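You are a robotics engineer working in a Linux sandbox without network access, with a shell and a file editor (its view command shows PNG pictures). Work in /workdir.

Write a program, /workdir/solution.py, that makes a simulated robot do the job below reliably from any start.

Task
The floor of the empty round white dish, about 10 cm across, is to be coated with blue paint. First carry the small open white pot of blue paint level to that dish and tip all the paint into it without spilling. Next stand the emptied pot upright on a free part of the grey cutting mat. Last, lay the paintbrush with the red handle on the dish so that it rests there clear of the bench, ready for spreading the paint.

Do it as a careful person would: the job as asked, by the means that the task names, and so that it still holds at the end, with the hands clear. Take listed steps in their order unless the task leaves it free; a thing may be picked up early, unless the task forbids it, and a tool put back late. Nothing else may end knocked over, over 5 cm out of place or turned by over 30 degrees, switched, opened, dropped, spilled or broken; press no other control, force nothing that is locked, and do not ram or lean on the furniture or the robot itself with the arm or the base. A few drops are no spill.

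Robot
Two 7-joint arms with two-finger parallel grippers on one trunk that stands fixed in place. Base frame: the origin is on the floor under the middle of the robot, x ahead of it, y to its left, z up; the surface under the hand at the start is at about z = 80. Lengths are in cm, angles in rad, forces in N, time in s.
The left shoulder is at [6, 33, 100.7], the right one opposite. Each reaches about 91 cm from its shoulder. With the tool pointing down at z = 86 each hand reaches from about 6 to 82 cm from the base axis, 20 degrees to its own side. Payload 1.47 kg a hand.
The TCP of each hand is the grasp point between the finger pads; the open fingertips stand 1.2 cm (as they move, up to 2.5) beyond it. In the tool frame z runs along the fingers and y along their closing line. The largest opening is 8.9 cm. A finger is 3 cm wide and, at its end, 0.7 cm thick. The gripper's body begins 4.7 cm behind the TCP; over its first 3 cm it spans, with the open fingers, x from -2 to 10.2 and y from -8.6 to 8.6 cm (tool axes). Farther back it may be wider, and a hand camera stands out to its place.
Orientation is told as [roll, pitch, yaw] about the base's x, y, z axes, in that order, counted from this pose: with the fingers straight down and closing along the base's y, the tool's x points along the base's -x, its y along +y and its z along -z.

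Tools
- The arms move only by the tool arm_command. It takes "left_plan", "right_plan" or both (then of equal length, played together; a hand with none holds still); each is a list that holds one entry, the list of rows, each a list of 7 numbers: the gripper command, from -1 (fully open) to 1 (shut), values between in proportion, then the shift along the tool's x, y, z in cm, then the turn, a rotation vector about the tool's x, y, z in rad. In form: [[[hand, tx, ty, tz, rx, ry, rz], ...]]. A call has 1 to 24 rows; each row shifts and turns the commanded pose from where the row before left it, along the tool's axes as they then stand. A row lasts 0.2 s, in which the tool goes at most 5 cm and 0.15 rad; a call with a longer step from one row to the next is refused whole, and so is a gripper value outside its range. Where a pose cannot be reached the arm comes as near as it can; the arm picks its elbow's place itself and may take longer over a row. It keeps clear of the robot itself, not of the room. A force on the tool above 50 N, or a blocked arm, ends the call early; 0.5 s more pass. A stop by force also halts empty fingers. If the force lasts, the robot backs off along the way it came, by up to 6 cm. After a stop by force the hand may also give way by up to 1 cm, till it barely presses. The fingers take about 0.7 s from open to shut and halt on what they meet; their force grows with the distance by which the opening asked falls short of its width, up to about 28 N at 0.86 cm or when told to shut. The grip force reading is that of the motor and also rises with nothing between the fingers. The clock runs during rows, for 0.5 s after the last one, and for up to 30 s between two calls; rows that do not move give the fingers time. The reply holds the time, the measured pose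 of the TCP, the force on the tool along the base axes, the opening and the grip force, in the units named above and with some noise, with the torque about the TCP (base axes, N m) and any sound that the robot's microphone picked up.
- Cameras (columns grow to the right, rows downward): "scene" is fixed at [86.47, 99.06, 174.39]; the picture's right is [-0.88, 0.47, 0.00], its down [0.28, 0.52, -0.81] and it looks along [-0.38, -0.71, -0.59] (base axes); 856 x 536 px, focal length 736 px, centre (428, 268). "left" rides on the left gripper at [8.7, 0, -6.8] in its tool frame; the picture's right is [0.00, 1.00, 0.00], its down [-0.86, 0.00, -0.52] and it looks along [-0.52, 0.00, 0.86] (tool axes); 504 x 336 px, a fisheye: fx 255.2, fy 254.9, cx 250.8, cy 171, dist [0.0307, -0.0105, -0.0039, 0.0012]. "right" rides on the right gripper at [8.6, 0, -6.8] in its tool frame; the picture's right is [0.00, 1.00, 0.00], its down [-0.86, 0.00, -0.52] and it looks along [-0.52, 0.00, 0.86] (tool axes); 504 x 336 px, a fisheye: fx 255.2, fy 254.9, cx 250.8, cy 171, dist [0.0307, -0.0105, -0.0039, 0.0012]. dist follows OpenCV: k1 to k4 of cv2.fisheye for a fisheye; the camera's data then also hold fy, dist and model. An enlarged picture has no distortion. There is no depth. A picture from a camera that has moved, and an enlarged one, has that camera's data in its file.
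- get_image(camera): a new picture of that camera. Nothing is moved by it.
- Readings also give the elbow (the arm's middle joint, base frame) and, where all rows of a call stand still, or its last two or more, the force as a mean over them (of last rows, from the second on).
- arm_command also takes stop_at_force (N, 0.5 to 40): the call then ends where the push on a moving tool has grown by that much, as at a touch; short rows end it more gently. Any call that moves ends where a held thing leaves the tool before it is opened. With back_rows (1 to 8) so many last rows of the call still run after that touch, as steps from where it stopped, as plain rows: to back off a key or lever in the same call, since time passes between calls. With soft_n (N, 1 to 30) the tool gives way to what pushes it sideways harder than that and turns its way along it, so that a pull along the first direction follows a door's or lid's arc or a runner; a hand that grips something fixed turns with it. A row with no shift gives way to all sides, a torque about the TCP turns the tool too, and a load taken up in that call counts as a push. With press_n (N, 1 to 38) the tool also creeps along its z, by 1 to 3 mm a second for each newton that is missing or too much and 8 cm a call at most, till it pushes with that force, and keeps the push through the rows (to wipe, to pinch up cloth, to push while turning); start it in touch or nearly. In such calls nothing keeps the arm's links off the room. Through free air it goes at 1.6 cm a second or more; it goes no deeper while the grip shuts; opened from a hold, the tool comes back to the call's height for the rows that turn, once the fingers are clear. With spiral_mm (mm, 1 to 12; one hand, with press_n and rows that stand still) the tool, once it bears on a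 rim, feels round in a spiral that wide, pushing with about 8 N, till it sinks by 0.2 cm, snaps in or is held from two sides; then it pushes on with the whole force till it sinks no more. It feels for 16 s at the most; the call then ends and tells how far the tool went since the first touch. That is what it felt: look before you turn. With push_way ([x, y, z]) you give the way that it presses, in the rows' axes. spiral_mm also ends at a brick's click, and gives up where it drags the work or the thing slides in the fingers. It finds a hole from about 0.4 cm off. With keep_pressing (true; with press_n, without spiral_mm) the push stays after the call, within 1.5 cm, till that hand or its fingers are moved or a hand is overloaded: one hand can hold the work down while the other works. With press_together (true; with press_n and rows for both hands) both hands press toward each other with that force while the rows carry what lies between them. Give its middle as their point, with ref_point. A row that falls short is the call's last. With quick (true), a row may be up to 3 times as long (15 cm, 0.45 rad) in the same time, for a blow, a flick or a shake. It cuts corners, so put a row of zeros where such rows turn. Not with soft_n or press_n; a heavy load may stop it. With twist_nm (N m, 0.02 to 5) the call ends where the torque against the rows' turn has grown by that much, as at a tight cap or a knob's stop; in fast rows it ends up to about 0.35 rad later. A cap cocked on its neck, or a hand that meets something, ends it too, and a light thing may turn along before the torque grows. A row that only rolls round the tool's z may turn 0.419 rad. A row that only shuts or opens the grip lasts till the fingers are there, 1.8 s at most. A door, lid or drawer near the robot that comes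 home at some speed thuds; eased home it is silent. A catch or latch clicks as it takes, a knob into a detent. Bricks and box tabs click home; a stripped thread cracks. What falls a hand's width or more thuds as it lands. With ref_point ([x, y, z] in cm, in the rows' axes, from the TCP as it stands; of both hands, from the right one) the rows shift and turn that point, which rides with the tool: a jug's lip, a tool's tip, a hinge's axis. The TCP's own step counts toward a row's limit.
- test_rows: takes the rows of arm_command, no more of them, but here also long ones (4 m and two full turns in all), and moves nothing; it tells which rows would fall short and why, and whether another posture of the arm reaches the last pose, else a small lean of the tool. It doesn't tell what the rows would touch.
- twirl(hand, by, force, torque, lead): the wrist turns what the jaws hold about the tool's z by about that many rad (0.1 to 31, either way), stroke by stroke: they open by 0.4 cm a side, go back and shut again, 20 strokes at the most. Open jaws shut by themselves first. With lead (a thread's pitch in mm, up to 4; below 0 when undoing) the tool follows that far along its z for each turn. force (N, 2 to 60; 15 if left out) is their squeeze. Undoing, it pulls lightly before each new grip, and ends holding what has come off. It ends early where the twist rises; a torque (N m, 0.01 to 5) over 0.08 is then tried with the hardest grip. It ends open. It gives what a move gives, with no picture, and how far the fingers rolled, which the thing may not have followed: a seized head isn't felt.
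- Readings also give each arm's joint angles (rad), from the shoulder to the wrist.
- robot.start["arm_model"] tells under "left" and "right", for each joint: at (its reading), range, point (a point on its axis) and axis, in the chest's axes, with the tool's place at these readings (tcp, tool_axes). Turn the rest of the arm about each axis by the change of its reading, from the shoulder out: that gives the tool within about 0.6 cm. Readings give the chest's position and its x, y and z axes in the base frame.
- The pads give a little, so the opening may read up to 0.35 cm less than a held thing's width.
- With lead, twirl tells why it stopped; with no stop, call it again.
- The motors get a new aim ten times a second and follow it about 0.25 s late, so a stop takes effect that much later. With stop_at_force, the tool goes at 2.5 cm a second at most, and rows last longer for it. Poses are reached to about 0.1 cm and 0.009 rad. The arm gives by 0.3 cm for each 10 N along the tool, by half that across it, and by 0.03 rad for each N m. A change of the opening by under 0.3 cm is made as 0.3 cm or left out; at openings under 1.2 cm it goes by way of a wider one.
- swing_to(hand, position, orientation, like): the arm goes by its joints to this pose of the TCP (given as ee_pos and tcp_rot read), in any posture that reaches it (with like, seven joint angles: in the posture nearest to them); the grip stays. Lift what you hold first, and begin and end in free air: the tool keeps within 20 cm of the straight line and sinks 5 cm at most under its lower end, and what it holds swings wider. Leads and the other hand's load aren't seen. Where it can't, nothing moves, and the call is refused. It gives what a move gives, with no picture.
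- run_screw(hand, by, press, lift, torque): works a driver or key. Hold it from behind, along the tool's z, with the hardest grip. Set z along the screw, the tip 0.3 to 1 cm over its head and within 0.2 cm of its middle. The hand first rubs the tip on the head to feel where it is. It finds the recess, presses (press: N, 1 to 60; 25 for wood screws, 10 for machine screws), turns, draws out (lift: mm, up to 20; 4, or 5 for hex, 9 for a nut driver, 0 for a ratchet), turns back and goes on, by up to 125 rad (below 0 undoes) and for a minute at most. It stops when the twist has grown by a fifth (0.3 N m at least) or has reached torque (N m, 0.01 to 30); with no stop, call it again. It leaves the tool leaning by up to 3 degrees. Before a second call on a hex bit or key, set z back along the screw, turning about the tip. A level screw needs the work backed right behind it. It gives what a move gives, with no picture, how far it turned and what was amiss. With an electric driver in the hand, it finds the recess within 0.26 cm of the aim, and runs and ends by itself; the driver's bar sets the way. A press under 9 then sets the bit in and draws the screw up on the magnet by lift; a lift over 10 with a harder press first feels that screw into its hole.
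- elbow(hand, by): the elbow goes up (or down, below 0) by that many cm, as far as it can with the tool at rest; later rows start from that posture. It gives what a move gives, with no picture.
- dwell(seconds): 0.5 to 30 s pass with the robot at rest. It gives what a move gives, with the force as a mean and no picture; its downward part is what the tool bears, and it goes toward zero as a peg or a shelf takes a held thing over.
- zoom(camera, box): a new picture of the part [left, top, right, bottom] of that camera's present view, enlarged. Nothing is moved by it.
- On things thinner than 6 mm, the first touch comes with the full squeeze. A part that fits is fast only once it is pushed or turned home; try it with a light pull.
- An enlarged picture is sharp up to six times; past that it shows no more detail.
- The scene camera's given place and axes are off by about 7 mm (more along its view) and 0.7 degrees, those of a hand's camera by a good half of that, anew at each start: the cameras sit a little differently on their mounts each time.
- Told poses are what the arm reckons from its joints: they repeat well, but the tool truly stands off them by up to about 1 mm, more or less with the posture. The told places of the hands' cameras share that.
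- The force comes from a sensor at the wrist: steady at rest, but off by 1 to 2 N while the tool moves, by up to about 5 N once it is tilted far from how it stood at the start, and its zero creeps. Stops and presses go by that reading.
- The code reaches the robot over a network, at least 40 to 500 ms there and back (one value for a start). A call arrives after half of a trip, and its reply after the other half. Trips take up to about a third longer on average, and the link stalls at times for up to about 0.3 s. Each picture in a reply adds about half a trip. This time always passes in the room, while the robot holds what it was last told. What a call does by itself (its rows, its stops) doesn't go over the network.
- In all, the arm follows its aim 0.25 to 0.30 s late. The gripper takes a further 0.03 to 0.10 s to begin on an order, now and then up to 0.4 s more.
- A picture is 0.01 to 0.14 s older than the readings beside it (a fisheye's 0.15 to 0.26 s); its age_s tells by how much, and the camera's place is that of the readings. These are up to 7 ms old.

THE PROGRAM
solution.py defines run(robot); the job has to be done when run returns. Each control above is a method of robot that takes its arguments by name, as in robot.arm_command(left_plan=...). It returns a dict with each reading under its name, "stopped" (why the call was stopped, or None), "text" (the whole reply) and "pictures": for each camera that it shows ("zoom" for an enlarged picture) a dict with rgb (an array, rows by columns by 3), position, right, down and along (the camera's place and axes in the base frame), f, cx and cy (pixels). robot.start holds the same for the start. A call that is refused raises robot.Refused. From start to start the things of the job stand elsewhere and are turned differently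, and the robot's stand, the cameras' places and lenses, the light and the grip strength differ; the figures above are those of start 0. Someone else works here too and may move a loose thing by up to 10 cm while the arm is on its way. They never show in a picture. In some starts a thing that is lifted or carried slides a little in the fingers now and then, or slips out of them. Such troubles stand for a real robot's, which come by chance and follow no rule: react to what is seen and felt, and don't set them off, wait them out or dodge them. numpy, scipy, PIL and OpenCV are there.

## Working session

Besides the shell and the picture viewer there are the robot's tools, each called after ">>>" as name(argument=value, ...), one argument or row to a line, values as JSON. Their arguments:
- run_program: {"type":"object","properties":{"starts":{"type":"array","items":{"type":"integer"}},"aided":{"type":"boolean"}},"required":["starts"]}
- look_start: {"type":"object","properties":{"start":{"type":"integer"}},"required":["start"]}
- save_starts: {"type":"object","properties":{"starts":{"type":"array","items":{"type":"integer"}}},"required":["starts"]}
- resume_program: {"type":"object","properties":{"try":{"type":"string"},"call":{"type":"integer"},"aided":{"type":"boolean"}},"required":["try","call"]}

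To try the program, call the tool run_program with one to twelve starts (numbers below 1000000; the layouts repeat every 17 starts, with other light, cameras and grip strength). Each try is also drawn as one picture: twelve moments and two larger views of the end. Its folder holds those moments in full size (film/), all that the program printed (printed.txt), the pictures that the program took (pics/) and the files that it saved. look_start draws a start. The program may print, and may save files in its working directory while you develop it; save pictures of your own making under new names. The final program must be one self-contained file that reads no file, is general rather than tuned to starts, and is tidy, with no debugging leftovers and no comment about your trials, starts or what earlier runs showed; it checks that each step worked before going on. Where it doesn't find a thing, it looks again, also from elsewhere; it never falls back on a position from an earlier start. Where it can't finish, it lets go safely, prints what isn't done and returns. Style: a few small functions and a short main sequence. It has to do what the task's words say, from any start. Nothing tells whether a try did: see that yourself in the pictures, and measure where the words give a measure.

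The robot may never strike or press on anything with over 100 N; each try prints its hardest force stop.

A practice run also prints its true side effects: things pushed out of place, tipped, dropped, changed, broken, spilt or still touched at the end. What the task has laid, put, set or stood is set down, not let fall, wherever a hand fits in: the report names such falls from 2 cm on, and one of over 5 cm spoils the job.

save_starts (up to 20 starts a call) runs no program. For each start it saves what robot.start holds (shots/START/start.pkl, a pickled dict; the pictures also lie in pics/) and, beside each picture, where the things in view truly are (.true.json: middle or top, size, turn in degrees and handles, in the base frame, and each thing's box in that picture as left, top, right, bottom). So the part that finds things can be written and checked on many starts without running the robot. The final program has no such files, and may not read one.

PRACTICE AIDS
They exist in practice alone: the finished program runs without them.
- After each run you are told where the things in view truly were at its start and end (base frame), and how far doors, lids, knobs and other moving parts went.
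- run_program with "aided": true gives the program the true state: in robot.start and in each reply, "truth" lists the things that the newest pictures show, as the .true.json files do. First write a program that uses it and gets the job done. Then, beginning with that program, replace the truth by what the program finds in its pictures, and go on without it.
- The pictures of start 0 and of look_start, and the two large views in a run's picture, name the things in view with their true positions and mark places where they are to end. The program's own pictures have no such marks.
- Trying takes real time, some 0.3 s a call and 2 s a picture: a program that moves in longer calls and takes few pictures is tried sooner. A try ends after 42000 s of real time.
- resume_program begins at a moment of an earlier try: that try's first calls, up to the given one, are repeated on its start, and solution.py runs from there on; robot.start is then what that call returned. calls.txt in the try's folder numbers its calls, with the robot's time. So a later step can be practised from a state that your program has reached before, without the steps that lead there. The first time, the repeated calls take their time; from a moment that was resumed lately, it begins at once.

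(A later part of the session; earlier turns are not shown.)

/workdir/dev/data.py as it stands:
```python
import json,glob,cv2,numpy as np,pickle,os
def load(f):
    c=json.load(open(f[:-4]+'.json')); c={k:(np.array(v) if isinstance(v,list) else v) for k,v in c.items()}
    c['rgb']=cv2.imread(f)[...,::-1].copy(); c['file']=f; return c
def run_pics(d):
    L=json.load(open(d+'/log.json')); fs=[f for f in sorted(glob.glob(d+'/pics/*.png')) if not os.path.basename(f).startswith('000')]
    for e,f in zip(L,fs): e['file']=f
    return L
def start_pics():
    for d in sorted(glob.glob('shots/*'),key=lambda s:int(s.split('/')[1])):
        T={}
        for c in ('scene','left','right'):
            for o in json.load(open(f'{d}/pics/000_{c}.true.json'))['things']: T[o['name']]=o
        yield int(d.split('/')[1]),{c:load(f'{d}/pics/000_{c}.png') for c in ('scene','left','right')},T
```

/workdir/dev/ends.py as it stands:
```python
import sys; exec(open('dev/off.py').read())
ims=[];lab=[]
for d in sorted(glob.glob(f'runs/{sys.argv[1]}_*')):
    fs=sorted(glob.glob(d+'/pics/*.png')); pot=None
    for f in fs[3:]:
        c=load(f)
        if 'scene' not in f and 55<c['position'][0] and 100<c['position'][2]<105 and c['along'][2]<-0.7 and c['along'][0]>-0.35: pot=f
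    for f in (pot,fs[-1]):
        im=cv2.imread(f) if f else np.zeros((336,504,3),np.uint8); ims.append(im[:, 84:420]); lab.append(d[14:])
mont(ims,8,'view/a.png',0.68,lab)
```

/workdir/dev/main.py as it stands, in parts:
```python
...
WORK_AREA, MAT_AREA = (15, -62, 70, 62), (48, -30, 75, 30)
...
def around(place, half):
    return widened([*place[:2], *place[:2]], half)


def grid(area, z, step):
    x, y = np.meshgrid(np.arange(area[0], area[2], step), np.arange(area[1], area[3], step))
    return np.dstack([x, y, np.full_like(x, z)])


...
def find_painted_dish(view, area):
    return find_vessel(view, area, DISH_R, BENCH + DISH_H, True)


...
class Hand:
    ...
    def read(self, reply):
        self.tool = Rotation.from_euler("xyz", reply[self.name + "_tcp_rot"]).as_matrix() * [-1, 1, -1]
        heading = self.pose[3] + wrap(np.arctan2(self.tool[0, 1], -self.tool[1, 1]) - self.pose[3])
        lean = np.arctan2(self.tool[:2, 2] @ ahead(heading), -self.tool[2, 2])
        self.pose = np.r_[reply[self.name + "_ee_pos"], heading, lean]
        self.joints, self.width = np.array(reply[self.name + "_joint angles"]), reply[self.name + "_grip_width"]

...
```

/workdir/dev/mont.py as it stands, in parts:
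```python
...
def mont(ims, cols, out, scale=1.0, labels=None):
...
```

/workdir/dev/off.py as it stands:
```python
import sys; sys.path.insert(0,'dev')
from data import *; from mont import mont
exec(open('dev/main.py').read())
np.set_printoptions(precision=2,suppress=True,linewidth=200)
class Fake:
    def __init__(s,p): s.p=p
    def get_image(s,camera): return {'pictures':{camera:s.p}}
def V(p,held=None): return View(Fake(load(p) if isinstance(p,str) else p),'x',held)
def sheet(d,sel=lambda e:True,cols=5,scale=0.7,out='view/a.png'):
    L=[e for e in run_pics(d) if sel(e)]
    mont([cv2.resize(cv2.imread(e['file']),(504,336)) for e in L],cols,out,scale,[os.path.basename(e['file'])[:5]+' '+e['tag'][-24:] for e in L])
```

>>> run_program(
  starts=[131,132,133,134,135,136,137,138,139,140,141,142],
)

```text
start 131: the program ran to its end; ended at 194 s after 86 calls; force stops 0; side effects: none; picture: runs/019_start131/film.png
truly, at the start (base frame, cm): blue paint pot middle [31.7, 5.9, 82.0], turned -8.0 degrees; white dish middle [32.1, 21.7, 81.2], turned -155.0 degrees; cutting mat top [69.0, 5.0, 80.2], turned -90.0 degrees; red paintbrush middle [43.4, 47.7, 80.3], turned -103.0 degrees; steel rule middle [68.5, -5.0, 80.2], turned -90.0 degrees
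truly, at the end (base frame, cm): blue paint pot middle [61.5, -11.3, 82.2], turned 46.0 degrees; white dish middle [32.1, 21.7, 81.2], turned -155.0 degrees; cutting mat top [69.0, 5.0, 80.2], turned -90.0 degrees; red paintbrush middle [32.4, 22.1, 82.8], turned -148.0 degrees
truly, parts that move: tweezers leg turns from 4 (shut) to 0 (open) degrees: 4.2 at the start, 4.2 to 4.2 on the way, 4.2 at the end; holder arm turns from -100 (shut) to 100 (open) degrees: 0 at the start, 0 to 0 on the way, 0 at the end; mixer power button slides from 0 (shut) to 2 (open) mm: -0 at the start, -0 to -0 on the way, -0 at the end
Done.

start 132: the program ran to its end; ended at 177 s after 84 calls; force stops 0; side effects: none; picture: runs/019_start132/film.png
truly, at the start (base frame, cm): blue paint pot middle [46.7, -8.8, 82.0], turned 39.0 degrees; white dish middle [30.5, -14.6, 81.2], turned -54.0 degrees; cutting mat top [69.0, 5.0, 80.2], turned -90.0 degrees; red paintbrush middle [40.9, 28.9, 80.3], turned -22.0 degrees
truly, at the end (base frame, cm): blue paint pot middle [60.9, -11.3, 82.2], turned 11.0 degrees; white dish middle [30.5, -14.6, 81.2], turned -54.0 degrees; cutting mat top [69.0, 5.0, 80.2], turned -90.0 degrees; red paintbrush middle [30.5, -14.8, 82.7], turned -77.0 degrees
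truly, parts that move: tweezers leg turns from 4 (shut) to 0 (open) degrees: 4.2 at the start, 4.2 to 4.2 on the way, 4.2 at the end; airbrush trigger slides from 0 (shut) to 4 (open) mm: -0 at the start, -0 to -0 on the way, -0 at the end
Done.

start 133: the program ran to its end; ended at 150 s after 84 calls; force stops 0; side effects: none; picture: runs/019_start133/film.png
truly, at the start (base frame, cm): blue paint pot middle [43.3, -38.8, 82.0], turned -147.0 degrees; white dish middle [32.9, -11.6, 81.2], turned -107.0 degrees; cutting mat top [64.0, 0.0, 80.2], turned -90.0 degrees; red paintbrush middle [45.2, 38.0, 80.3], turned -2.0 degrees
truly, at the end (base frame, cm): blue paint pot middle [56.1, -16.1, 82.2], turned -140.0 degrees; white dish middle [32.9, -11.6, 81.2], turned -107.0 degrees; cutting mat top [64.0, 0.0, 80.2], turned -90.0 degrees; red paintbrush middle [33.1, -11.6, 82.8], turned -68.0 degrees; airbrush trigger middle [71.0, -45.8, 94.3], slid to -0.0 (shut 0.0, open 0.4); lilac tape piece middle [61.1, -37.8, 80.7], its own corners [[58.9, -36.1, 81.3], [59.0, -39.7, 81.3], [63.5, -39.5, 80.6], [63.3, -35.9, 80.6]], 100% lying open; airbrush power button middle [68.6, -46.4, 86.6], slid to -0.0 (shut 0.0, open 0.2); mixer power button middle [67.3, 58.2, 84.2], slid to -0.0 (shut 0.0, open 0.2)
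truly, parts that move: tweezers leg turns from 4 (shut) to 0 (open) degrees: 4.2 at the start, 4.2 to 4.2 on the way, 4.2 at the end; airbrush power button slides from 0 (shut) to 2 (open) mm: -0 at the start, -0 to -0 on the way, -0 at the end; airbrush trigger slides from 0 (shut) to 4 (open) mm: -0 at the start, -0 to -0 on the way, -0 at the end; mixer power button slides from 0 (shut) to 2 (open) mm: -0 at the start, -0 to -0 on the way, -0 at the end; holder arm turns from -100 (shut) to 100 (open) degrees: 0 at the start, 0 to 0 on the way, 0 at the end
Done.

start 134: the program ran to its end; ended at 164 s after 85 calls; force stops 0; side effects: none; picture: runs/019_start134/film.png
truly, at the start (base frame, cm): blue paint pot middle [42.3, 4.1, 82.0], turned -163.0 degrees; white dish middle [43.6, 24.7, 81.2], turned -82.0 degrees; cutting mat top [69.0, 5.0, 80.2], turned -90.0 degrees; red paintbrush middle [39.0, 47.0, 80.3], turned 151.0 degrees
truly, at the end (base frame, cm): blue paint pot middle [61.3, -12.3, 82.2], turned 176.0 degrees; white dish middle [43.6, 24.7, 81.2], turned -82.0 degrees; cutting mat top [69.0, 5.0, 80.2], turned -90.0 degrees; red paintbrush middle [43.7, 24.8, 82.8], turned 115.0 degrees
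truly, parts that move: tweezers leg turns from 4 (shut) to 0 (open) degrees: 4.2 at the start, 4.2 to 4.2 on the way, 4.2 at the end; holder arm turns from -100 (shut) to 100 (open) degrees: 0 at the start, 0 to 0 on the way, 0 at the end; airbrush power button slides from 0 (shut) to 2 (open) mm: -0 at the start, -0 to -0 on the way, -0 at the end; mixer power button slides from 0 (shut) to 2 (open) mm: -0 at the start, -0 to -0 on the way, -0 at the end
Done.

start 135: the program ran to its end; ended at 198 s after 110 calls; force stops 0; side effects: none; picture: runs/019_start135/film.png
truly, at the start (base frame, cm): blue paint pot middle [38.3, -17.7, 82.0], turned -167.0 degrees; white dish middle [40.5, 0.1, 81.2], turned 131.0 degrees; cutting mat top [69.0, -5.0, 80.2], turned -90.0 degrees; red paintbrush middle [44.0, 16.9, 80.3], turned -36.0 degrees
truly, at the end (base frame, cm): blue paint pot middle [60.8, -21.0, 82.2], turned -154.0 degrees; white dish middle [40.5, 0.1, 81.2], turned 131.0 degrees; cutting mat top [69.0, -5.0, 80.2], turned -90.0 degrees; red paintbrush middle [40.7, 0.1, 82.8], turned -56.0 degrees
truly, parts that move: tweezers leg turns from 4 (shut) to 0 (open) degrees: 4.2 at the start, 4.2 to 4.2 on the way, 4.2 at the end; holder arm turns from -100 (shut) to 100 (open) degrees: 0 at the start, 0 to 0 on the way, 0 at the end; airbrush trigger slides from 0 (shut) to 4 (open) mm: -0 at the start, -0 to -0 on the way, -0 at the end
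stand_pot: the thing slipped out of the fingers
Done.

start 136: the program ran to its end; ended at 147 s after 82 calls; force stops 0; side effects: none; picture: runs/019_start136/film.png
truly, at the start (base frame, cm): blue paint pot middle [37.5, -29.5, 82.0], turned -106.0 degrees; white dish middle [25.4, 5.4, 81.2], turned 12.0 degrees; cutting mat top [64.0, -5.0, 80.2], turned -90.0 degrees; red paintbrush middle [30.2, 30.6, 80.3], turned 122.0 degrees
truly, at the end (base frame, cm): blue paint pot middle [56.6, -21.9, 82.2], turned -55.0 degrees; white dish middle [25.4, 5.4, 81.2], turned 12.0 degrees; cutting mat top [64.0, -5.0, 80.2], turned -90.0 degrees; red paintbrush middle [25.6, 5.3, 82.8], turned 115.0 degrees; airbrush trigger middle [71.0, -50.8, 94.3], slid to -0.0 (shut 0.0, open 0.4); lilac tape piece middle [61.1, -42.8, 80.7], its own corners [[58.9, -41.1, 81.3], [59.0, -44.7, 81.3], [63.5, -44.5, 80.6], [63.3, -40.9, 80.6]], 100% lying open; airbrush power button middle [68.6, -51.4, 86.6], slid to -0.0 (shut 0.0, open 0.2); mixer power button middle [67.3, 53.2, 84.2], slid to -0.0 (shut 0.0, open 0.2); lilac tape piece middle [61.3, -38.0, 80.7], its own corners [[59.3, -36.1, 81.2], [59.0, -39.7, 81.3], [63.5, -40.0, 80.6], [63.7, -36.4, 80.6]], 100% lying open
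truly, parts that move: mixer power button slides from 0 (shut) to 2 (open) mm: -0 at the start, -0 to -0 on the way, -0 at the end; airbrush trigger slides from 0 (shut) to 4 (open) mm: -0 at the start, -0 to -0 on the way, -0 at the end; tweezers leg turns from 4 (shut) to 0 (open) degrees: 4.2 at the start, 4.2 to 4.2 on the way, 4.2 at the end; airbrush power button slides from 0 (shut) to 2 (open) mm: -0 at the start, -0 to -0 on the way, -0 at the end
Done.

start 137: the program ran to its end; ended at 177 s after 113 calls; force stops 0; side effects: none; picture: runs/019_start137/film.png
truly, at the start (base frame, cm): blue paint pot middle [37.4, -23.5, 82.0], turned -49.0 degrees; white dish middle [50.1, -3.2, 81.2], turned 179.0 degrees; cutting mat top [74.0, 0.0, 80.2], turned -90.0 degrees; red paintbrush middle [47.9, 44.7, 80.3], turned 171.0 degrees
truly, at the end (base frame, cm): blue paint pot middle [66.9, -15.2, 82.2], turned 43.0 degrees; white dish middle [50.1, -3.2, 81.2], turned 179.0 degrees; cutting mat top [74.0, 0.0, 80.2], turned -90.0 degrees; red paintbrush middle [50.7, -3.6, 82.8], turned 115.0 degrees
truly, parts that move: tweezers leg turns from 4 (shut) to 0 (open) degrees: 4.2 at the start, 4.2 to 4.2 on the way, 4.2 at the end; holder arm turns from -100 (shut) to 100 (open) degrees: 0 at the start, 0 to 0 on the way, 0 at the end; mixer power button slides from 0 (shut) to 2 (open) mm: -0 at the start, -0 to -0 on the way, -0 at the end; cleaner start button slides from 0 (shut) to 2 (open) mm: -0 at the start, -0 to -0 on the way, -0 at the end
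pour_paint: the thing slipped out of the fingers
Done.

start 138: the program ran to its end; ended at 155 s after 83 calls; force stops 0; side effects: none; picture: runs/019_start138/film.png
truly, at the start (base frame, cm): blue paint pot middle [47.0, -24.9, 82.0], turned 105.0 degrees; white dish middle [30.9, -11.9, 81.2], turned -138.0 degrees; cutting mat top [69.0, 0.0, 80.2], turned -90.0 degrees; red paintbrush middle [41.3, 16.2, 80.3], turned 77.0 degrees
truly, at the end (base frame, cm): blue paint pot middle [61.3, -16.5, 82.2], turned 64.0 degrees; white dish middle [30.9, -11.9, 81.2], turned -138.0 degrees; cutting mat top [69.0, 0.0, 80.2], turned -90.0 degrees; red paintbrush middle [30.7, -11.7, 82.8], turned 42.0 degrees
truly, parts that move: airbrush trigger slides from 0 (shut) to 4 (open) mm: -0 at the start, -0 to -0 on the way, -0 at the end; tweezers leg turns from 4 (shut) to 0 (open) degrees: 4.2 at the start, 4.2 to 4.2 on the way, 4.2 at the end
Done.

start 139: the program ran to its end; ended at 143 s after 78 calls; force stops 0; side effects: none; picture: runs/019_start139/film.png
truly, at the start (base frame, cm): blue paint pot middle [34.7, -3.3, 82.0], turned 68.0 degrees; white dish middle [36.6, 13.3, 81.2], turned 26.0 degrees; cutting mat top [74.0, 5.0, 80.2], turned -90.0 degrees; red paintbrush middle [42.5, 29.2, 80.3], turned 116.0 degrees
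truly, at the end (base frame, cm): blue paint pot middle [66.4, -11.3, 82.2], turned 38.0 degrees; white dish middle [36.6, 13.3, 81.2], turned 26.0 degrees; cutting mat top [74.0, 5.0, 80.2], turned -90.0 degrees; red paintbrush middle [36.6, 13.3, 82.8], turned 90.0 degrees
truly, parts that move: tweezers leg turns from 4 (shut) to 0 (open) degrees: 4.2 at the start, 4.2 to 4.2 on the way, 4.2 at the end; airbrush power button slides from 0 (shut) to 2 (open) mm: -0 at the start, -0 to -0 on the way, -0 at the end
Done.

start 140: the program ran to its end; ended at 150 s after 85 calls; force stops 0; side effects: none; picture: runs/019_start140/film.png
truly, at the start (base frame, cm): blue paint pot middle [41.5, -10.1, 82.0], turned 36.0 degrees; white dish middle [31.4, 8.4, 81.2], turned -143.0 degrees; cutting mat top [69.0, 0.0, 80.2], turned -90.0 degrees; red paintbrush middle [51.3, 31.4, 80.3], turned 25.0 degrees; steel rule middle [68.5, -10.0, 80.2], turned -90.0 degrees; model torpedo middle [72.2, 3.2, 80.6], turned -77.0 degrees; model torpedo middle [75.0, -2.3, 80.6], turned -165.0 degrees; lilac tape piece middle [66.2, -28.1, 80.7], its own corners [[64.0, -26.4, 81.3], [64.1, -30.0, 81.2], [68.6, -29.8, 80.6], [68.4, -26.2, 80.6]], 100% lying open
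truly, at the end (base frame, cm): blue paint pot middle [60.9, -17.3, 82.2], turned 89.0 degrees; white dish middle [31.4, 8.4, 81.2], turned -143.0 degrees; cutting mat top [69.0, 0.0, 80.2], turned -90.0 degrees; red paintbrush middle [31.1, 8.3, 82.8], turned -16.0 degrees
truly, parts that move: tweezers leg turns from 4 (shut) to 0 (open) degrees: 4.2 at the start, 4.2 to 4.2 on the way, 4.2 at the end; mixer power button slides from 0 (shut) to 2 (open) mm: -0 at the start, -0 to -0 on the way, -0 at the end; holder arm turns from -100 (shut) to 100 (open) degrees: 0 at the start, 0 to 0 on the way, 0 at the end; holder clip turns from 0 (shut) to 26 (open) degrees: -0 at the start, -0 to -0 on the way, -0 at the end
Done.

start 141: the program ran to its end; ended at 159 s after 85 calls; force stops 0; side effects: none; picture: runs/019_start141/film.png
truly, at the start (base frame, cm): blue paint pot middle [34.9, -11.9, 82.0], turned -43.0 degrees; white dish middle [33.9, 20.7, 81.2], turned -36.0 degrees; cutting mat top [69.0, 0.0, 80.2], turned -90.0 degrees; red paintbrush middle [38.3, 41.0, 80.3], turned -14.0 degrees; mixer power button middle [72.3, 58.2, 84.2], slid to -0.0 (shut 0.0, open 0.2); decal middle [74.5, 34.5, 80.1], its own corners [[73.7, 36.1, 80.1], [73.3, 33.2, 80.1], [75.3, 32.9, 80.1], [75.7, 35.8, 80.1]], 100% lying open; mixer cup top [77.5, 60.0, 88.0], turned -90.0 degrees; decal middle [74.0, 29.5, 80.1], its own corners [[72.9, 30.9, 80.2], [73.2, 27.9, 80.2], [75.2, 28.1, 80.0], [74.9, 31.1, 80.0]], 100% lying open
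truly, at the end (base frame, cm): blue paint pot middle [61.8, -15.5, 82.2], turned -8.0 degrees; white dish middle [33.9, 20.7, 81.2], turned -36.0 degrees; cutting mat top [69.0, 0.0, 80.2], turned -90.0 degrees; red paintbrush middle [33.6, 21.2, 82.8], turned -49.0 degrees
truly, parts that move: mixer power button slides from 0 (shut) to 2 (open) mm: -0 at the start, -0 to -0 on the way, -0 at the end; tweezers leg turns from 4 (shut) to 0 (open) degrees: 4.2 at the start, 4.2 to 4.2 on the way, 4.2 at the end
Done.

start 142: the program ran to its end; ended at 180 s after 109 calls; force stops 0; side effects: none; picture: runs/019_start142/film.png
truly, at the start (base frame, cm): blue paint pot middle [30.4, -25.1, 82.0], turned -98.0 degrees; white dish middle [40.6, 2.9, 81.2], turned -80.0 degrees; cutting mat top [69.0, -5.0, 80.2], turned -90.0 degrees; red paintbrush middle [51.5, 16.6, 80.3], turned -91.0 degrees
truly, at the end (base frame, cm): blue paint pot middle [61.5, -20.7, 82.2], turned -55.0 degrees; white dish middle [40.6, 2.9, 81.2], turned -80.0 degrees; cutting mat top [69.0, -5.0, 80.2], turned -90.0 degrees; red paintbrush middle [40.6, 2.8, 82.8], turned -111.0 degrees
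truly, parts that move: tweezers leg turns from 4 (shut) to 0 (open) degrees: 4.2 at the start, 4.2 to 4.2 on the way, 4.2 at the end; holder arm turns from -100 (shut) to 100 (open) degrees: 0 at the start, 0 to 0 on the way, 0 at the end; holder clip turns from 0 (shut) to 26 (open) degrees: -0 at the start, -0 to -0 on the way, -0 at the end; mixer power button slides from 0 (shut) to 2 (open) mm: -0 at the start, -0 to -0 on the way, -0 at the end
stand_pot: the thing slipped out of the fingers
Done.
```

```bash
cd /workdir; python3 dev/ends.py 019; cp view/a.png view/ends19.png; python3 - <<'E'
import cv2,json,numpy as np
exec(open('dev/off.py').read())
ims=[];labs=[]
for f in ['000_left','000_scene','012_left','029_left','033_left','038_left','097_left','105_left']:
    p=load('runs/018_start124/pics/'+f+'.png')
    pts=grid((18,5,50,37),80,0.08)
    c=p; x,y,z=np.moveaxis((pts-np.array(c['position']))@np.array([c['right'],c['down'],c['along']]).T,-1,0)
    sc=1/np.maximum(z,1e-3)
    if 'dist' in c:
        off=np.hypot(x,y)+1e-9; a=np.minimum(np.arctan2(off,z),1.5); sc=a*np.polyval([*c['dist'][::-1],1],a**2)/off
    u,v=c['cx']+c['f']*x*sc,c['cy']+c.get('fy',c['f'])*y*sc
    ims.append(cv2.remap(np.ascontiguousarray(c['rgb'][...,::-1]),np.float32(u),np.float32(v),cv2.INTER_LINEAR)); labs.append(f)
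mont(ims,4,'view/b.png',1.0,labs)
E
```

```text
(no output)
```

View /workdir/view/ends19.png

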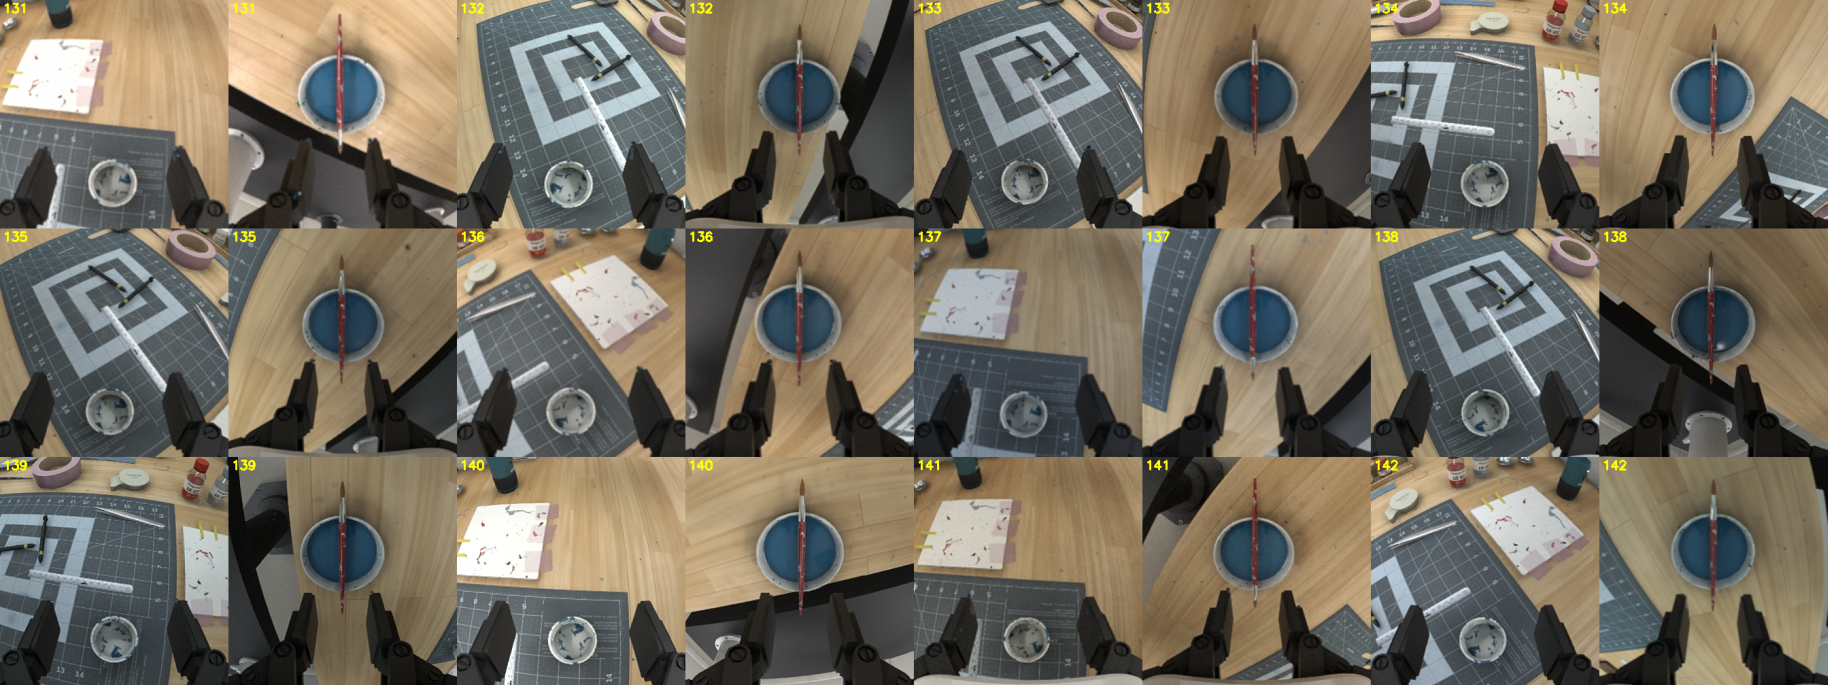

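View /workdir/view/b.png

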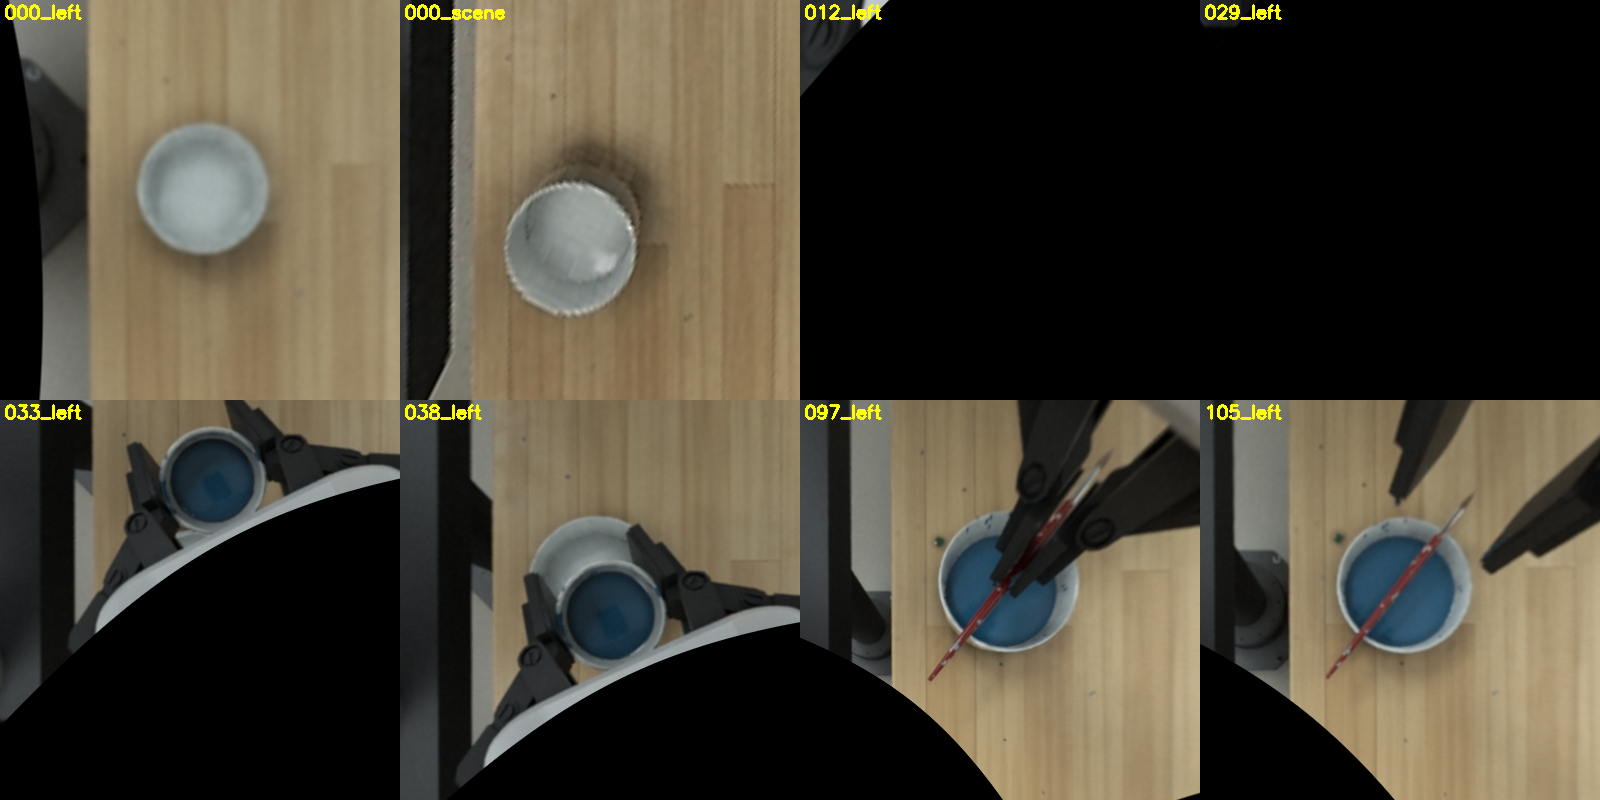

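```bash
cd /workdir; cat dev/ends.py; cat > dev/drops.py <<'E'
import sys,glob,re
exec(open('dev/off.py').read())
ims=[];labs=[]
for pre in sys.argv[1:]:
  for d in sorted(glob.glob(f'runs/{pre}_start*')):
    fs=sorted(glob.glob(d+'/pics/*.png'))
    c=load(fs[-1]); v=V(c)
    s,pl=find_painted_dish(v,WORK_AREA)
    pts=grid(around(pl,12),80,0.08)
    x,y,z=np.moveaxis((pts-np.array(c['position']))@np.array([c['right'],c['down'],c['along']]).T,-1,0)
    off=np.hypot(x,y)+1e-9; a=np.minimum(np.arctan2(off,z),1.5); sc=a*np.polyval([*c['dist'][::-1],1],a**2)/off
    u,w=c['cx']+c['f']*x*sc,c['cy']+c.get('fy',c['f'])*y*sc
    ims.append(cv2.remap(np.ascontiguousarray(c['rgb'][...,::-1]),np.float32(u),np.float32(w),cv2.INTER_LINEAR)); labs.append(d.split('start')[1])
mont(ims,6,'view/a.png',1.0,labs)
E
python3 dev/drops.py 018 019
```

```text
import sys; exec(open('dev/off.py').read())
ims=[];lab=[]
for d in sorted(glob.glob(f'runs/{sys.argv[1]}_*')):
    fs=sorted(glob.glob(d+'/pics/*.png')); pot=None
    for f in fs[3:]:
        c=load(f)
        if 'scene' not in f and 55<c['position'][0] and 100<c['position'][2]<105 and c['along'][2]<-0.7 and c['along'][0]>-0.35: pot=f
    for f in (pot,fs[-1]):
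        im=cv2.imread(f) if f else np.zeros((336,504,3),np.uint8); ims.append(im[:, 84:420]); lab.append(d[14:])
mont(ims,8,'view/a.png',0.68,lab)
```

View /workdir/view/a.png

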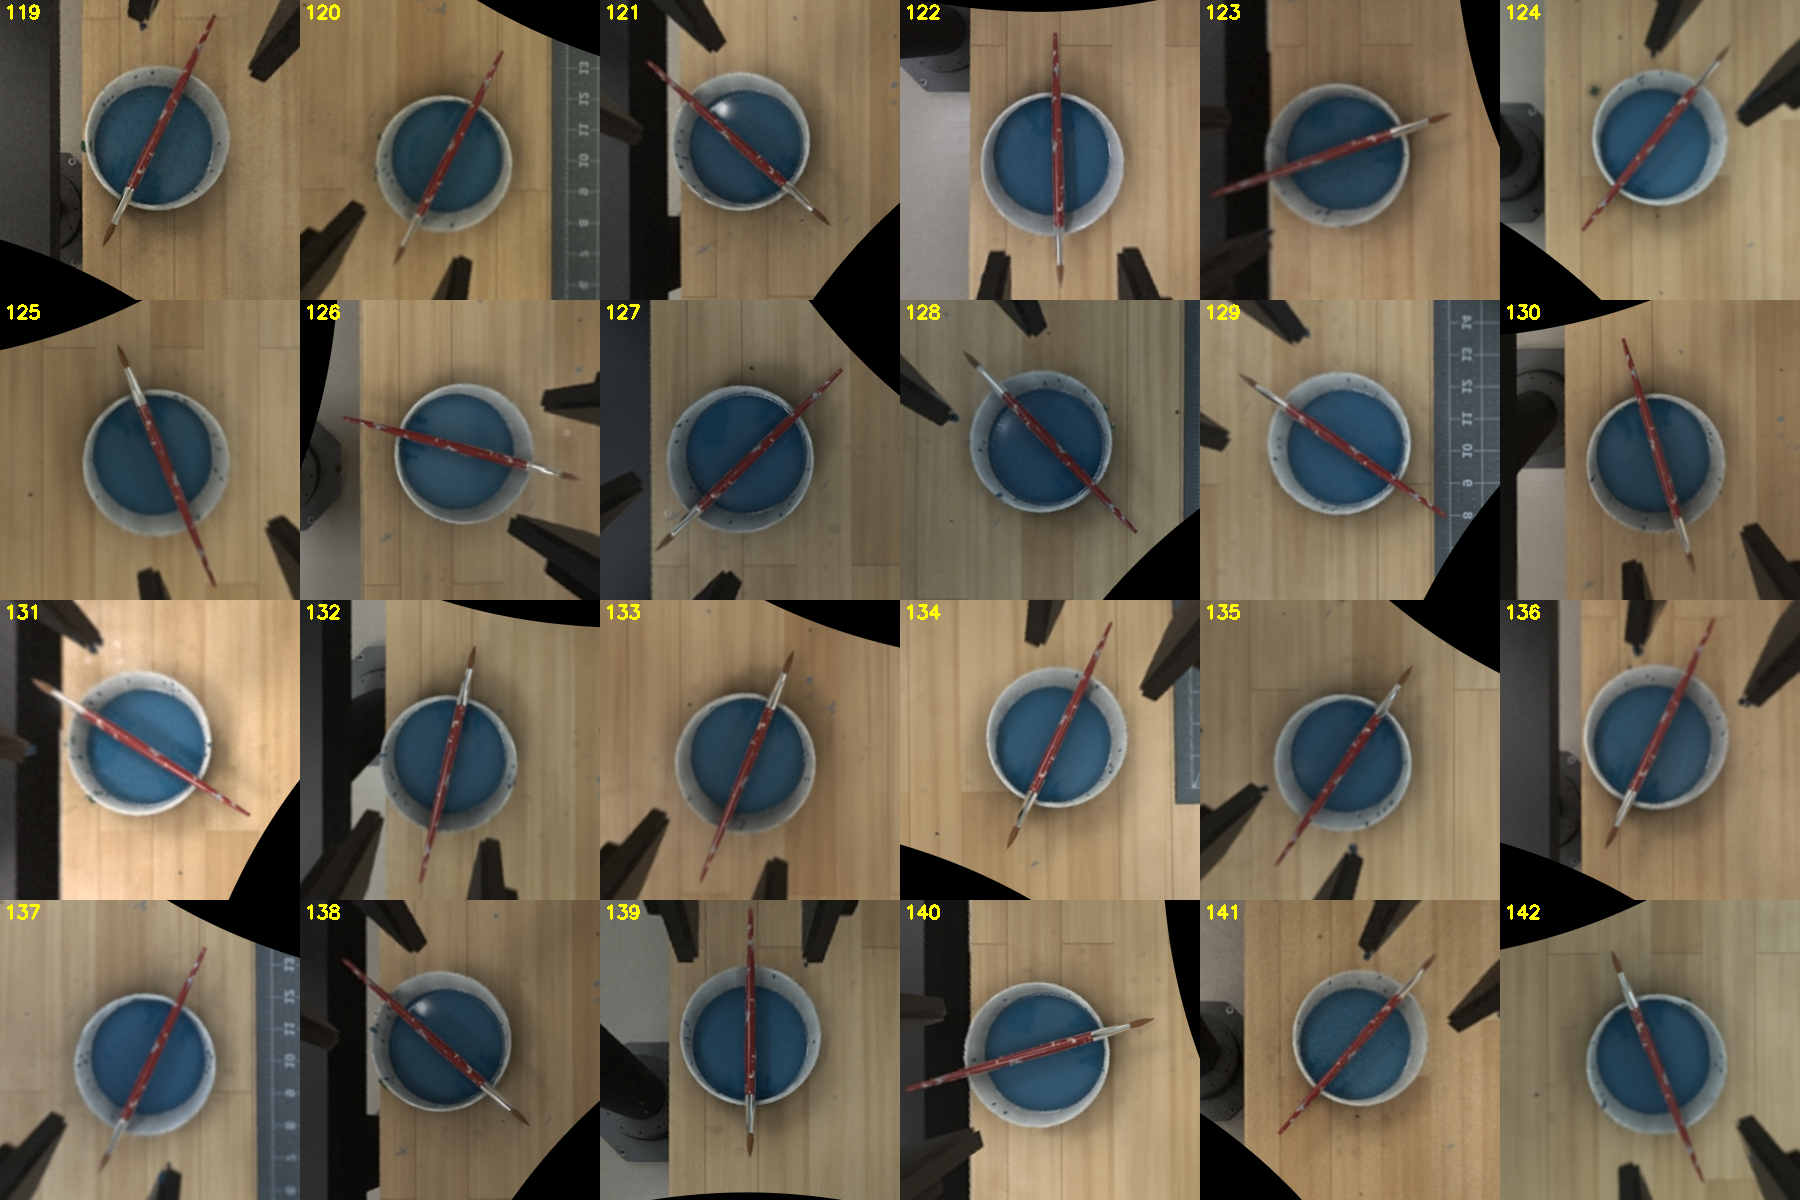

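>>> run_program(
  starts=[5001,17342,28903,39114,46225,57336,68447,79558,81669,92770,103881,214992],
)

```text
start 5001: the program ran to its end; ended at 158 s after 82 calls; force stops 0; side effects: none; picture: runs/020_start5001/film.png
truly, at the start (base frame, cm): blue paint pot middle [34.7, -3.3, 82.0], turned 68.0 degrees; white dish middle [36.6, 13.3, 81.2], turned 26.0 degrees; cutting mat top [74.0, 5.0, 80.2], turned -90.0 degrees; red paintbrush middle [42.5, 29.2, 80.3], turned 116.0 degrees
truly, at the end (base frame, cm): blue paint pot middle [66.3, -11.8, 82.2], turned 38.0 degrees; white dish middle [36.6, 13.3, 81.2], turned 26.0 degrees; cutting mat top [74.0, 5.0, 80.2], turned -90.0 degrees; red paintbrush middle [36.8, 13.0, 82.8], turned 89.0 degrees
truly, parts that move: tweezers leg turns from 4 (shut) to 0 (open) degrees: 4.2 at the start, 4.2 to 4.2 on the way, 4.2 at the end; airbrush power button slides from 0 (shut) to 2 (open) mm: -0 at the start, -0 to -0 on the way, -0 at the end
Done.

start 17342: the program ran to its end; ended at 146 s after 85 calls; force stops 0; side effects: none; picture: runs/020_start17342/film.png
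truly, at the start (base frame, cm): blue paint pot middle [47.0, -24.9, 82.0], turned 105.0 degrees; white dish middle [30.9, -11.9, 81.2], turned -138.0 degrees; cutting mat top [69.0, 0.0, 80.2], turned -90.0 degrees; red paintbrush middle [41.3, 16.2, 80.3], turned 77.0 degrees
truly, at the end (base frame, cm): blue paint pot middle [61.5, -16.3, 82.2], turned 66.0 degrees; white dish middle [30.9, -11.9, 81.2], turned -138.0 degrees; cutting mat top [69.0, 0.0, 80.2], turned -90.0 degrees; red paintbrush middle [30.5, -12.4, 82.8], turned 42.0 degrees
truly, parts that move: airbrush trigger slides from 0 (shut) to 4 (open) mm: -0 at the start, -0 to -0 on the way, -0 at the end; tweezers leg turns from 4 (shut) to 0 (open) degrees: 4.2 at the start, 4.2 to 4.2 on the way, 4.2 at the end
Done.

start 28903: the program ran to its end; ended at 162 s after 78 calls; force stops 0; side effects: none; picture: runs/020_start28903/film.png
truly, at the start (base frame, cm): blue paint pot middle [34.7, -3.3, 82.0], turned 68.0 degrees; white dish middle [36.6, 13.3, 81.2], turned 26.0 degrees; cutting mat top [74.0, 5.0, 80.2], turned -90.0 degrees; red paintbrush middle [42.5, 29.2, 80.3], turned 116.0 degrees
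truly, at the end (base frame, cm): blue paint pot middle [65.4, -10.7, 82.2], turned 37.0 degrees; white dish middle [36.6, 13.3, 81.2], turned 26.0 degrees; cutting mat top [74.0, 5.0, 80.2], turned -90.0 degrees; red paintbrush middle [36.2, 13.5, 82.8], turned 90.0 degrees
truly, parts that move: tweezers leg turns from 4 (shut) to 0 (open) degrees: 4.2 at the start, 4.2 to 4.2 on the way, 4.2 at the end; airbrush power button slides from 0 (shut) to 2 (open) mm: -0 at the start, -0 to -0 on the way, -0 at the end
Done.

start 39114: the program ran to its end; ended at 178 s after 84 calls; force stops 0; side effects: none; picture: runs/020_start39114/film.png
truly, at the start (base frame, cm): blue paint pot middle [43.3, -38.8, 82.0], turned -147.0 degrees; white dish middle [32.9, -11.6, 81.2], turned -107.0 degrees; cutting mat top [64.0, 0.0, 80.2], turned -90.0 degrees; red paintbrush middle [45.2, 38.0, 80.3], turned -2.0 degrees; model torpedo middle [67.2, 3.2, 80.6], turned -77.0 degrees
truly, at the end (base frame, cm): blue paint pot middle [56.0, -16.5, 82.2], turned -141.0 degrees; white dish middle [32.9, -11.6, 81.2], turned -107.0 degrees; cutting mat top [64.0, 0.0, 80.2], turned -90.0 degrees; red paintbrush middle [32.7, -11.6, 82.8], turned -67.0 degrees; airbrush trigger middle [71.0, -45.8, 94.3], slid to -0.0 (shut 0.0, open 0.4); lilac tape piece middle [61.1, -37.8, 80.7], its own corners [[58.9, -36.1, 81.3], [59.0, -39.7, 81.3], [63.5, -39.5, 80.6], [63.3, -35.9, 80.6]], 100% lying open; airbrush power button middle [68.6, -46.4, 86.6], slid to -0.0 (shut 0.0, open 0.2); mixer power button middle [67.3, 58.2, 84.2], slid to -0.0 (shut 0.0, open 0.2)
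truly, parts that move: mixer power button slides from 0 (shut) to 2 (open) mm: -0 at the start, -0 to -0 on the way, -0 at the end; airbrush trigger slides from 0 (shut) to 4 (open) mm: -0 at the start, -0 to -0 on the way, -0 at the end; tweezers leg turns from 4 (shut) to 0 (open) degrees: 4.2 at the start, 4.2 to 4.2 on the way, 4.2 at the end; airbrush power button slides from 0 (shut) to 2 (open) mm: -0 at the start, -0 to -0 on the way, -0 at the end; holder arm turns from -100 (shut) to 100 (open) degrees: 0 at the start, 0 to 0 on the way, 0 at the end
Done.

start 46225: the program ran to its end; ended at 153 s after 86 calls; force stops 0; side effects: none; picture: runs/020_start46225/film.png
truly, at the start (base frame, cm): blue paint pot middle [47.0, -24.9, 82.0], turned 105.0 degrees; white dish middle [30.9, -11.9, 81.2], turned -138.0 degrees; cutting mat top [69.0, 0.0, 80.2], turned -90.0 degrees; red paintbrush middle [41.3, 16.2, 80.3], turned 77.0 degrees
truly, at the end (base frame, cm): blue paint pot middle [61.2, -16.5, 82.2], turned 65.0 degrees; white dish middle [30.9, -11.9, 81.2], turned -138.0 degrees; cutting mat top [69.0, 0.0, 80.2], turned -90.0 degrees; red paintbrush middle [30.8, -11.6, 82.8], turned 42.0 degrees
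truly, parts that move: tweezers leg turns from 4 (shut) to 0 (open) degrees: 4.2 at the start, 4.2 to 4.2 on the way, 4.2 at the end
Done.

start 57336: the program ran to its end; ended at 191 s after 86 calls; force stops 0; side effects: none; picture: runs/020_start57336/film.png
truly, at the start (base frame, cm): blue paint pot middle [31.7, 5.9, 82.0], turned -8.0 degrees; white dish middle [32.1, 21.7, 81.2], turned -155.0 degrees; cutting mat top [69.0, 5.0, 80.2], turned -90.0 degrees; red paintbrush middle [43.4, 47.7, 80.3], turned -103.0 degrees
truly, at the end (base frame, cm): blue paint pot middle [61.1, -11.2, 82.2], turned 45.0 degrees; white dish middle [32.1, 21.7, 81.2], turned -155.0 degrees; cutting mat top [69.0, 5.0, 80.2], turned -90.0 degrees; red paintbrush middle [31.9, 21.8, 82.8], turned -146.0 degrees
truly, parts that move: tweezers leg turns from 4 (shut) to 0 (open) degrees: 4.2 at the start, 4.2 to 4.2 on the way, 4.2 at the end; holder arm turns from -100 (shut) to 100 (open) degrees: 0 at the start, 0 to 0 on the way, 0 at the end; mixer power button slides from 0 (shut) to 2 (open) mm: -0 at the start, -0 to -0 on the way, -0 at the end
Done.

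start 68447: the program ran to its end; ended at 167 s after 99 calls; force stops 0; side effects: none; picture: runs/020_start68447/film.png
truly, at the start (base frame, cm): blue paint pot middle [34.9, -11.9, 82.0], turned -43.0 degrees; white dish middle [33.9, 20.7, 81.2], turned -36.0 degrees; cutting mat top [69.0, 0.0, 80.2], turned -90.0 degrees; red paintbrush middle [38.3, 40.9, 80.3], turned -14.0 degrees
truly, at the end (base frame, cm): blue paint pot middle [61.6, -16.7, 82.2], turned -8.0 degrees; white dish middle [33.9, 20.7, 81.2], turned -36.0 degrees; cutting mat top [69.0, 0.0, 80.2], turned -90.0 degrees; red paintbrush middle [33.9, 21.1, 82.8], turned -51.0 degrees
truly, parts that move: tweezers leg turns from 4 (shut) to 0 (open) degrees: 4.2 at the start, 4.2 to 4.2 on the way, 4.2 at the end; mixer power button slides from 0 (shut) to 2 (open) mm: -0 at the start, -0 to -0 on the way, -0 at the end
Done.

start 79558: the program ran to its end; ended at 159 s after 85 calls; force stops 0; side effects: none; picture: runs/020_start79558/film.png
truly, at the start (base frame, cm): blue paint pot middle [42.3, 4.1, 82.0], turned -163.0 degrees; white dish middle [43.6, 24.7, 81.2], turned -82.0 degrees; cutting mat top [69.0, 5.0, 80.2], turned -90.0 degrees; red paintbrush middle [39.0, 47.0, 80.3], turned 151.0 degrees
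truly, at the end (base frame, cm): blue paint pot middle [61.2, -11.1, 82.2], turned 178.0 degrees; white dish middle [43.6, 24.7, 81.2], turned -82.0 degrees; cutting mat top [69.0, 5.0, 80.2], turned -90.0 degrees; red paintbrush middle [43.4, 24.6, 82.8], turned 115.0 degrees
truly, parts that move: tweezers leg turns from 4 (shut) to 0 (open) degrees: 4.2 at the start, 4.2 to 4.2 on the way, 4.2 at the end; holder arm turns from -100 (shut) to 100 (open) degrees: 0 at the start, 0 to 0 on the way, 0 at the end; airbrush power button slides from 0 (shut) to 2 (open) mm: -0 at the start, -0 to -0 on the way, -0 at the end; mixer power button slides from 0 (shut) to 2 (open) mm: -0 at the start, -0 to -0 on the way, -0 at the end
Done.

start 81669: the program ran to its end; ended at 177 s after 86 calls; force stops 0; side effects: none; picture: runs/020_start81669/film.png
truly, at the start (base frame, cm): blue paint pot middle [37.4, -23.5, 82.0], turned -49.0 degrees; white dish middle [50.1, -3.2, 81.2], turned 179.0 degrees; cutting mat top [74.0, 0.0, 80.2], turned -90.0 degrees; red paintbrush middle [47.9, 44.7, 80.3], turned 171.0 degrees
truly, at the end (base frame, cm): blue paint pot middle [66.1, -15.6, 82.2], turned -8.0 degrees; white dish middle [50.1, -3.2, 81.2], turned 179.0 degrees; cutting mat top [74.0, 0.0, 80.2], turned -90.0 degrees; red paintbrush middle [50.0, -3.6, 82.8], turned 117.0 degrees
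truly, parts that move: tweezers leg turns from 4 (shut) to 0 (open) degrees: 4.2 at the start, 4.2 to 4.2 on the way, 4.2 at the end; holder arm turns from -100 (shut) to 100 (open) degrees: 0 at the start, 0 to 0 on the way, 0 at the end; mixer power button slides from 0 (shut) to 2 (open) mm: -0 at the start, -0 to -0 on the way, -0 at the end
Done.

start 92770: the program ran to its end; ended at 148 s after 86 calls; force stops 0; side effects: none; picture: runs/020_start92770/film.png
truly, at the start (base frame, cm): blue paint pot middle [37.4, -23.5, 82.0], turned -49.0 degrees; white dish middle [50.1, -3.2, 81.2], turned 179.0 degrees; cutting mat top [74.0, 0.0, 80.2], turned -90.0 degrees; red paintbrush middle [47.9, 44.7, 80.3], turned 171.0 degrees
truly, at the end (base frame, cm): blue paint pot middle [66.1, -16.6, 82.2], turned -8.0 degrees; white dish middle [50.1, -3.2, 81.2], turned 179.0 degrees; cutting mat top [74.0, 0.0, 80.2], turned -90.0 degrees; red paintbrush middle [50.1, -3.8, 82.8], turned 116.0 degrees
truly, parts that move: tweezers leg turns from 4 (shut) to 0 (open) degrees: 4.2 at the start, 4.2 to 4.2 on the way, 4.2 at the end; holder arm turns from -100 (shut) to 100 (open) degrees: 0 at the start, 0 to 0 on the way, 0 at the end; mixer power button slides from 0 (shut) to 2 (open) mm: -0 at the start, -0 to -0 on the way, -0 at the end
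Done.

start 103881: the program ran to its end; ended at 158 s after 83 calls; force stops 0; side effects: none; picture: runs/020_start103881/film.png
truly, at the start (base frame, cm): blue paint pot middle [48.5, -36.9, 82.0], turned 161.0 degrees; white dish middle [32.1, -14.8, 81.2], turned 20.0 degrees; cutting mat top [69.0, 0.0, 80.2], turned -90.0 degrees; red paintbrush middle [45.3, 1.7, 80.3], turned 97.0 degrees
truly, at the end (base frame, cm): blue paint pot middle [61.2, -16.5, 82.2], turned 164.0 degrees; white dish middle [32.1, -14.8, 81.2], turned 20.0 degrees; cutting mat top [69.0, 0.0, 80.2], turned -90.0 degrees; red paintbrush middle [31.9, -15.2, 82.8], turned 75.0 degrees
truly, parts that move: airbrush trigger slides from 0 (shut) to 4 (open) mm: -0 at the start, -0 to -0 on the way, -0 at the end; tweezers leg turns from 4 (shut) to 0 (open) degrees: 4.2 at the start, 4.2 to 4.2 on the way, 4.2 at the end; airbrush power button slides from 0 (shut) to 2 (open) mm: -0 at the start, -0 to -0 on the way, -0 at the end
Done.

start 214992: the program ran to its end; ended at 159 s after 87 calls; force stops 0; side effects: none; picture: runs/020_start214992/film.png
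truly, at the start (base frame, cm): blue paint pot middle [32.4, -20.2, 82.0], turned -101.0 degrees; white dish middle [46.9, -7.6, 81.2], turned 0.0 degrees; cutting mat top [69.0, -5.0, 80.2], turned -90.0 degrees; red paintbrush middle [44.7, 26.0, 80.3], turned -112.0 degrees
truly, at the end (base frame, cm): blue paint pot middle [61.0, -21.3, 82.2], turned -64.0 degrees; white dish middle [46.9, -7.6, 81.2], turned 0.0 degrees; cutting mat top [69.0, -5.0, 80.2], turned -90.0 degrees; red paintbrush middle [47.6, -7.7, 82.8], turned -146.0 degrees
truly, parts that move: tweezers leg turns from 4 (shut) to 0 (open) degrees: 4.2 at the start, 4.2 to 4.2 on the way, 4.2 at the end; holder arm turns from -100 (shut) to 100 (open) degrees: 0 at the start, 0 to 0 on the way, 0 at the end; mixer power button slides from 0 (shut) to 2 (open) mm: -0 at the start, -0 to -0 on the way, -0 at the end
Done.
```

```bash
cd /workdir; python3 dev/ends.py 020; cut -c1-150 runs/020_start68447/calls.txt | head -110
```

```text
1 0.1 s get_image
2 0.5 s get_image
3 6.1 s swing_to
4 7.4 s arm_command
5 10.0 s swing_to
6 11.4 s arm_command
7 11.6 s test_rows
8 12.8 s arm_command
9 14.2 s arm_command
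10 14.3 s get_image
11 15.9 s arm_command
12 18.3 s arm_command
13 18.5 s get_image
14 20.1 s arm_command
15 22.9 s arm_command
16 24.3 s arm_command
17 24.5 s get_image
18 26.1 s arm_command
19 28.3 s arm_command
20 30.5 s arm_command
21 30.8 s get_image
22 33.7 s arm_command
23 33.9 s get_image
24 34.5 s test_rows
25 39.5 s arm_command
26 39.7 s get_image
27 40.3 s test_rows
28 41.6 s arm_command
29 44.6 s arm_command
30 44.8 s get_image
31 45.3 s get_image
32 45.6 s get_image
33 47.1 s get_image
34 48.0 s get_image
35 48.9 s test_rows
36 50.3 s arm_command
37 50.5 s get_image
38 51.0 s get_image
39 51.4 s get_image
40 52.9 s get_image
41 53.8 s get_image
42 54.7 s test_rows
43 56.0 s arm_command
44 56.2 s get_image
45 56.8 s test_rows
46 58.2 s arm_command
47 63.7 s arm_command
48 69.3 s arm_command
49 74.8 s arm_command
50 78.5 s dwell
51 84.1 s arm_command
52 85.9 s arm_command
53 86.1 s get_image
54 86.6 s test_rows
55 92.0 s arm_command
56 92.2 s get_image
57 92.5 s test_rows
58 95.7 s arm_command
59 98.3 s arm_command
60 100.9 s arm_command
61 103.2 s arm_command
62 105.8 s arm_command
63 106.0 s get_image
64 106.3 s get_image
65 106.6 s get_image
66 110.1 s arm_command
67 112.4 s swing_to
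68 113.8 s arm_command
69 114.0 s get_image
70 114.3 s get_image
71 117.5 s swing_to
72 118.9 s arm_command
73 119.1 s test_rows
74 120.2 s arm_command
75 121.6 s arm_command
76 121.8 s get_image
77 123.2 s arm_command
78 125.4 s arm_command
79 125.6 s get_image
80 127.1 s arm_command
81 127.3 s get_image
82 129.2 s arm_command
83 131.4 s arm_command
84 134.0 s arm_command
85 138.1 s arm_command
86 140.6 s arm_command
87 144.4 s arm_command
88 144.6 s get_image
89 146.2 s arm_command
90 147.7 s arm_command
91 150.5 s arm_command
92 153.3 s arm_command
93 155.8 s arm_command
94 157.2 s arm_command
95 157.4 s get_image
96 160.8 s arm_command
97 162.6 s arm_command
98 165.3 s swing_to
99 166.7 s arm_command
```

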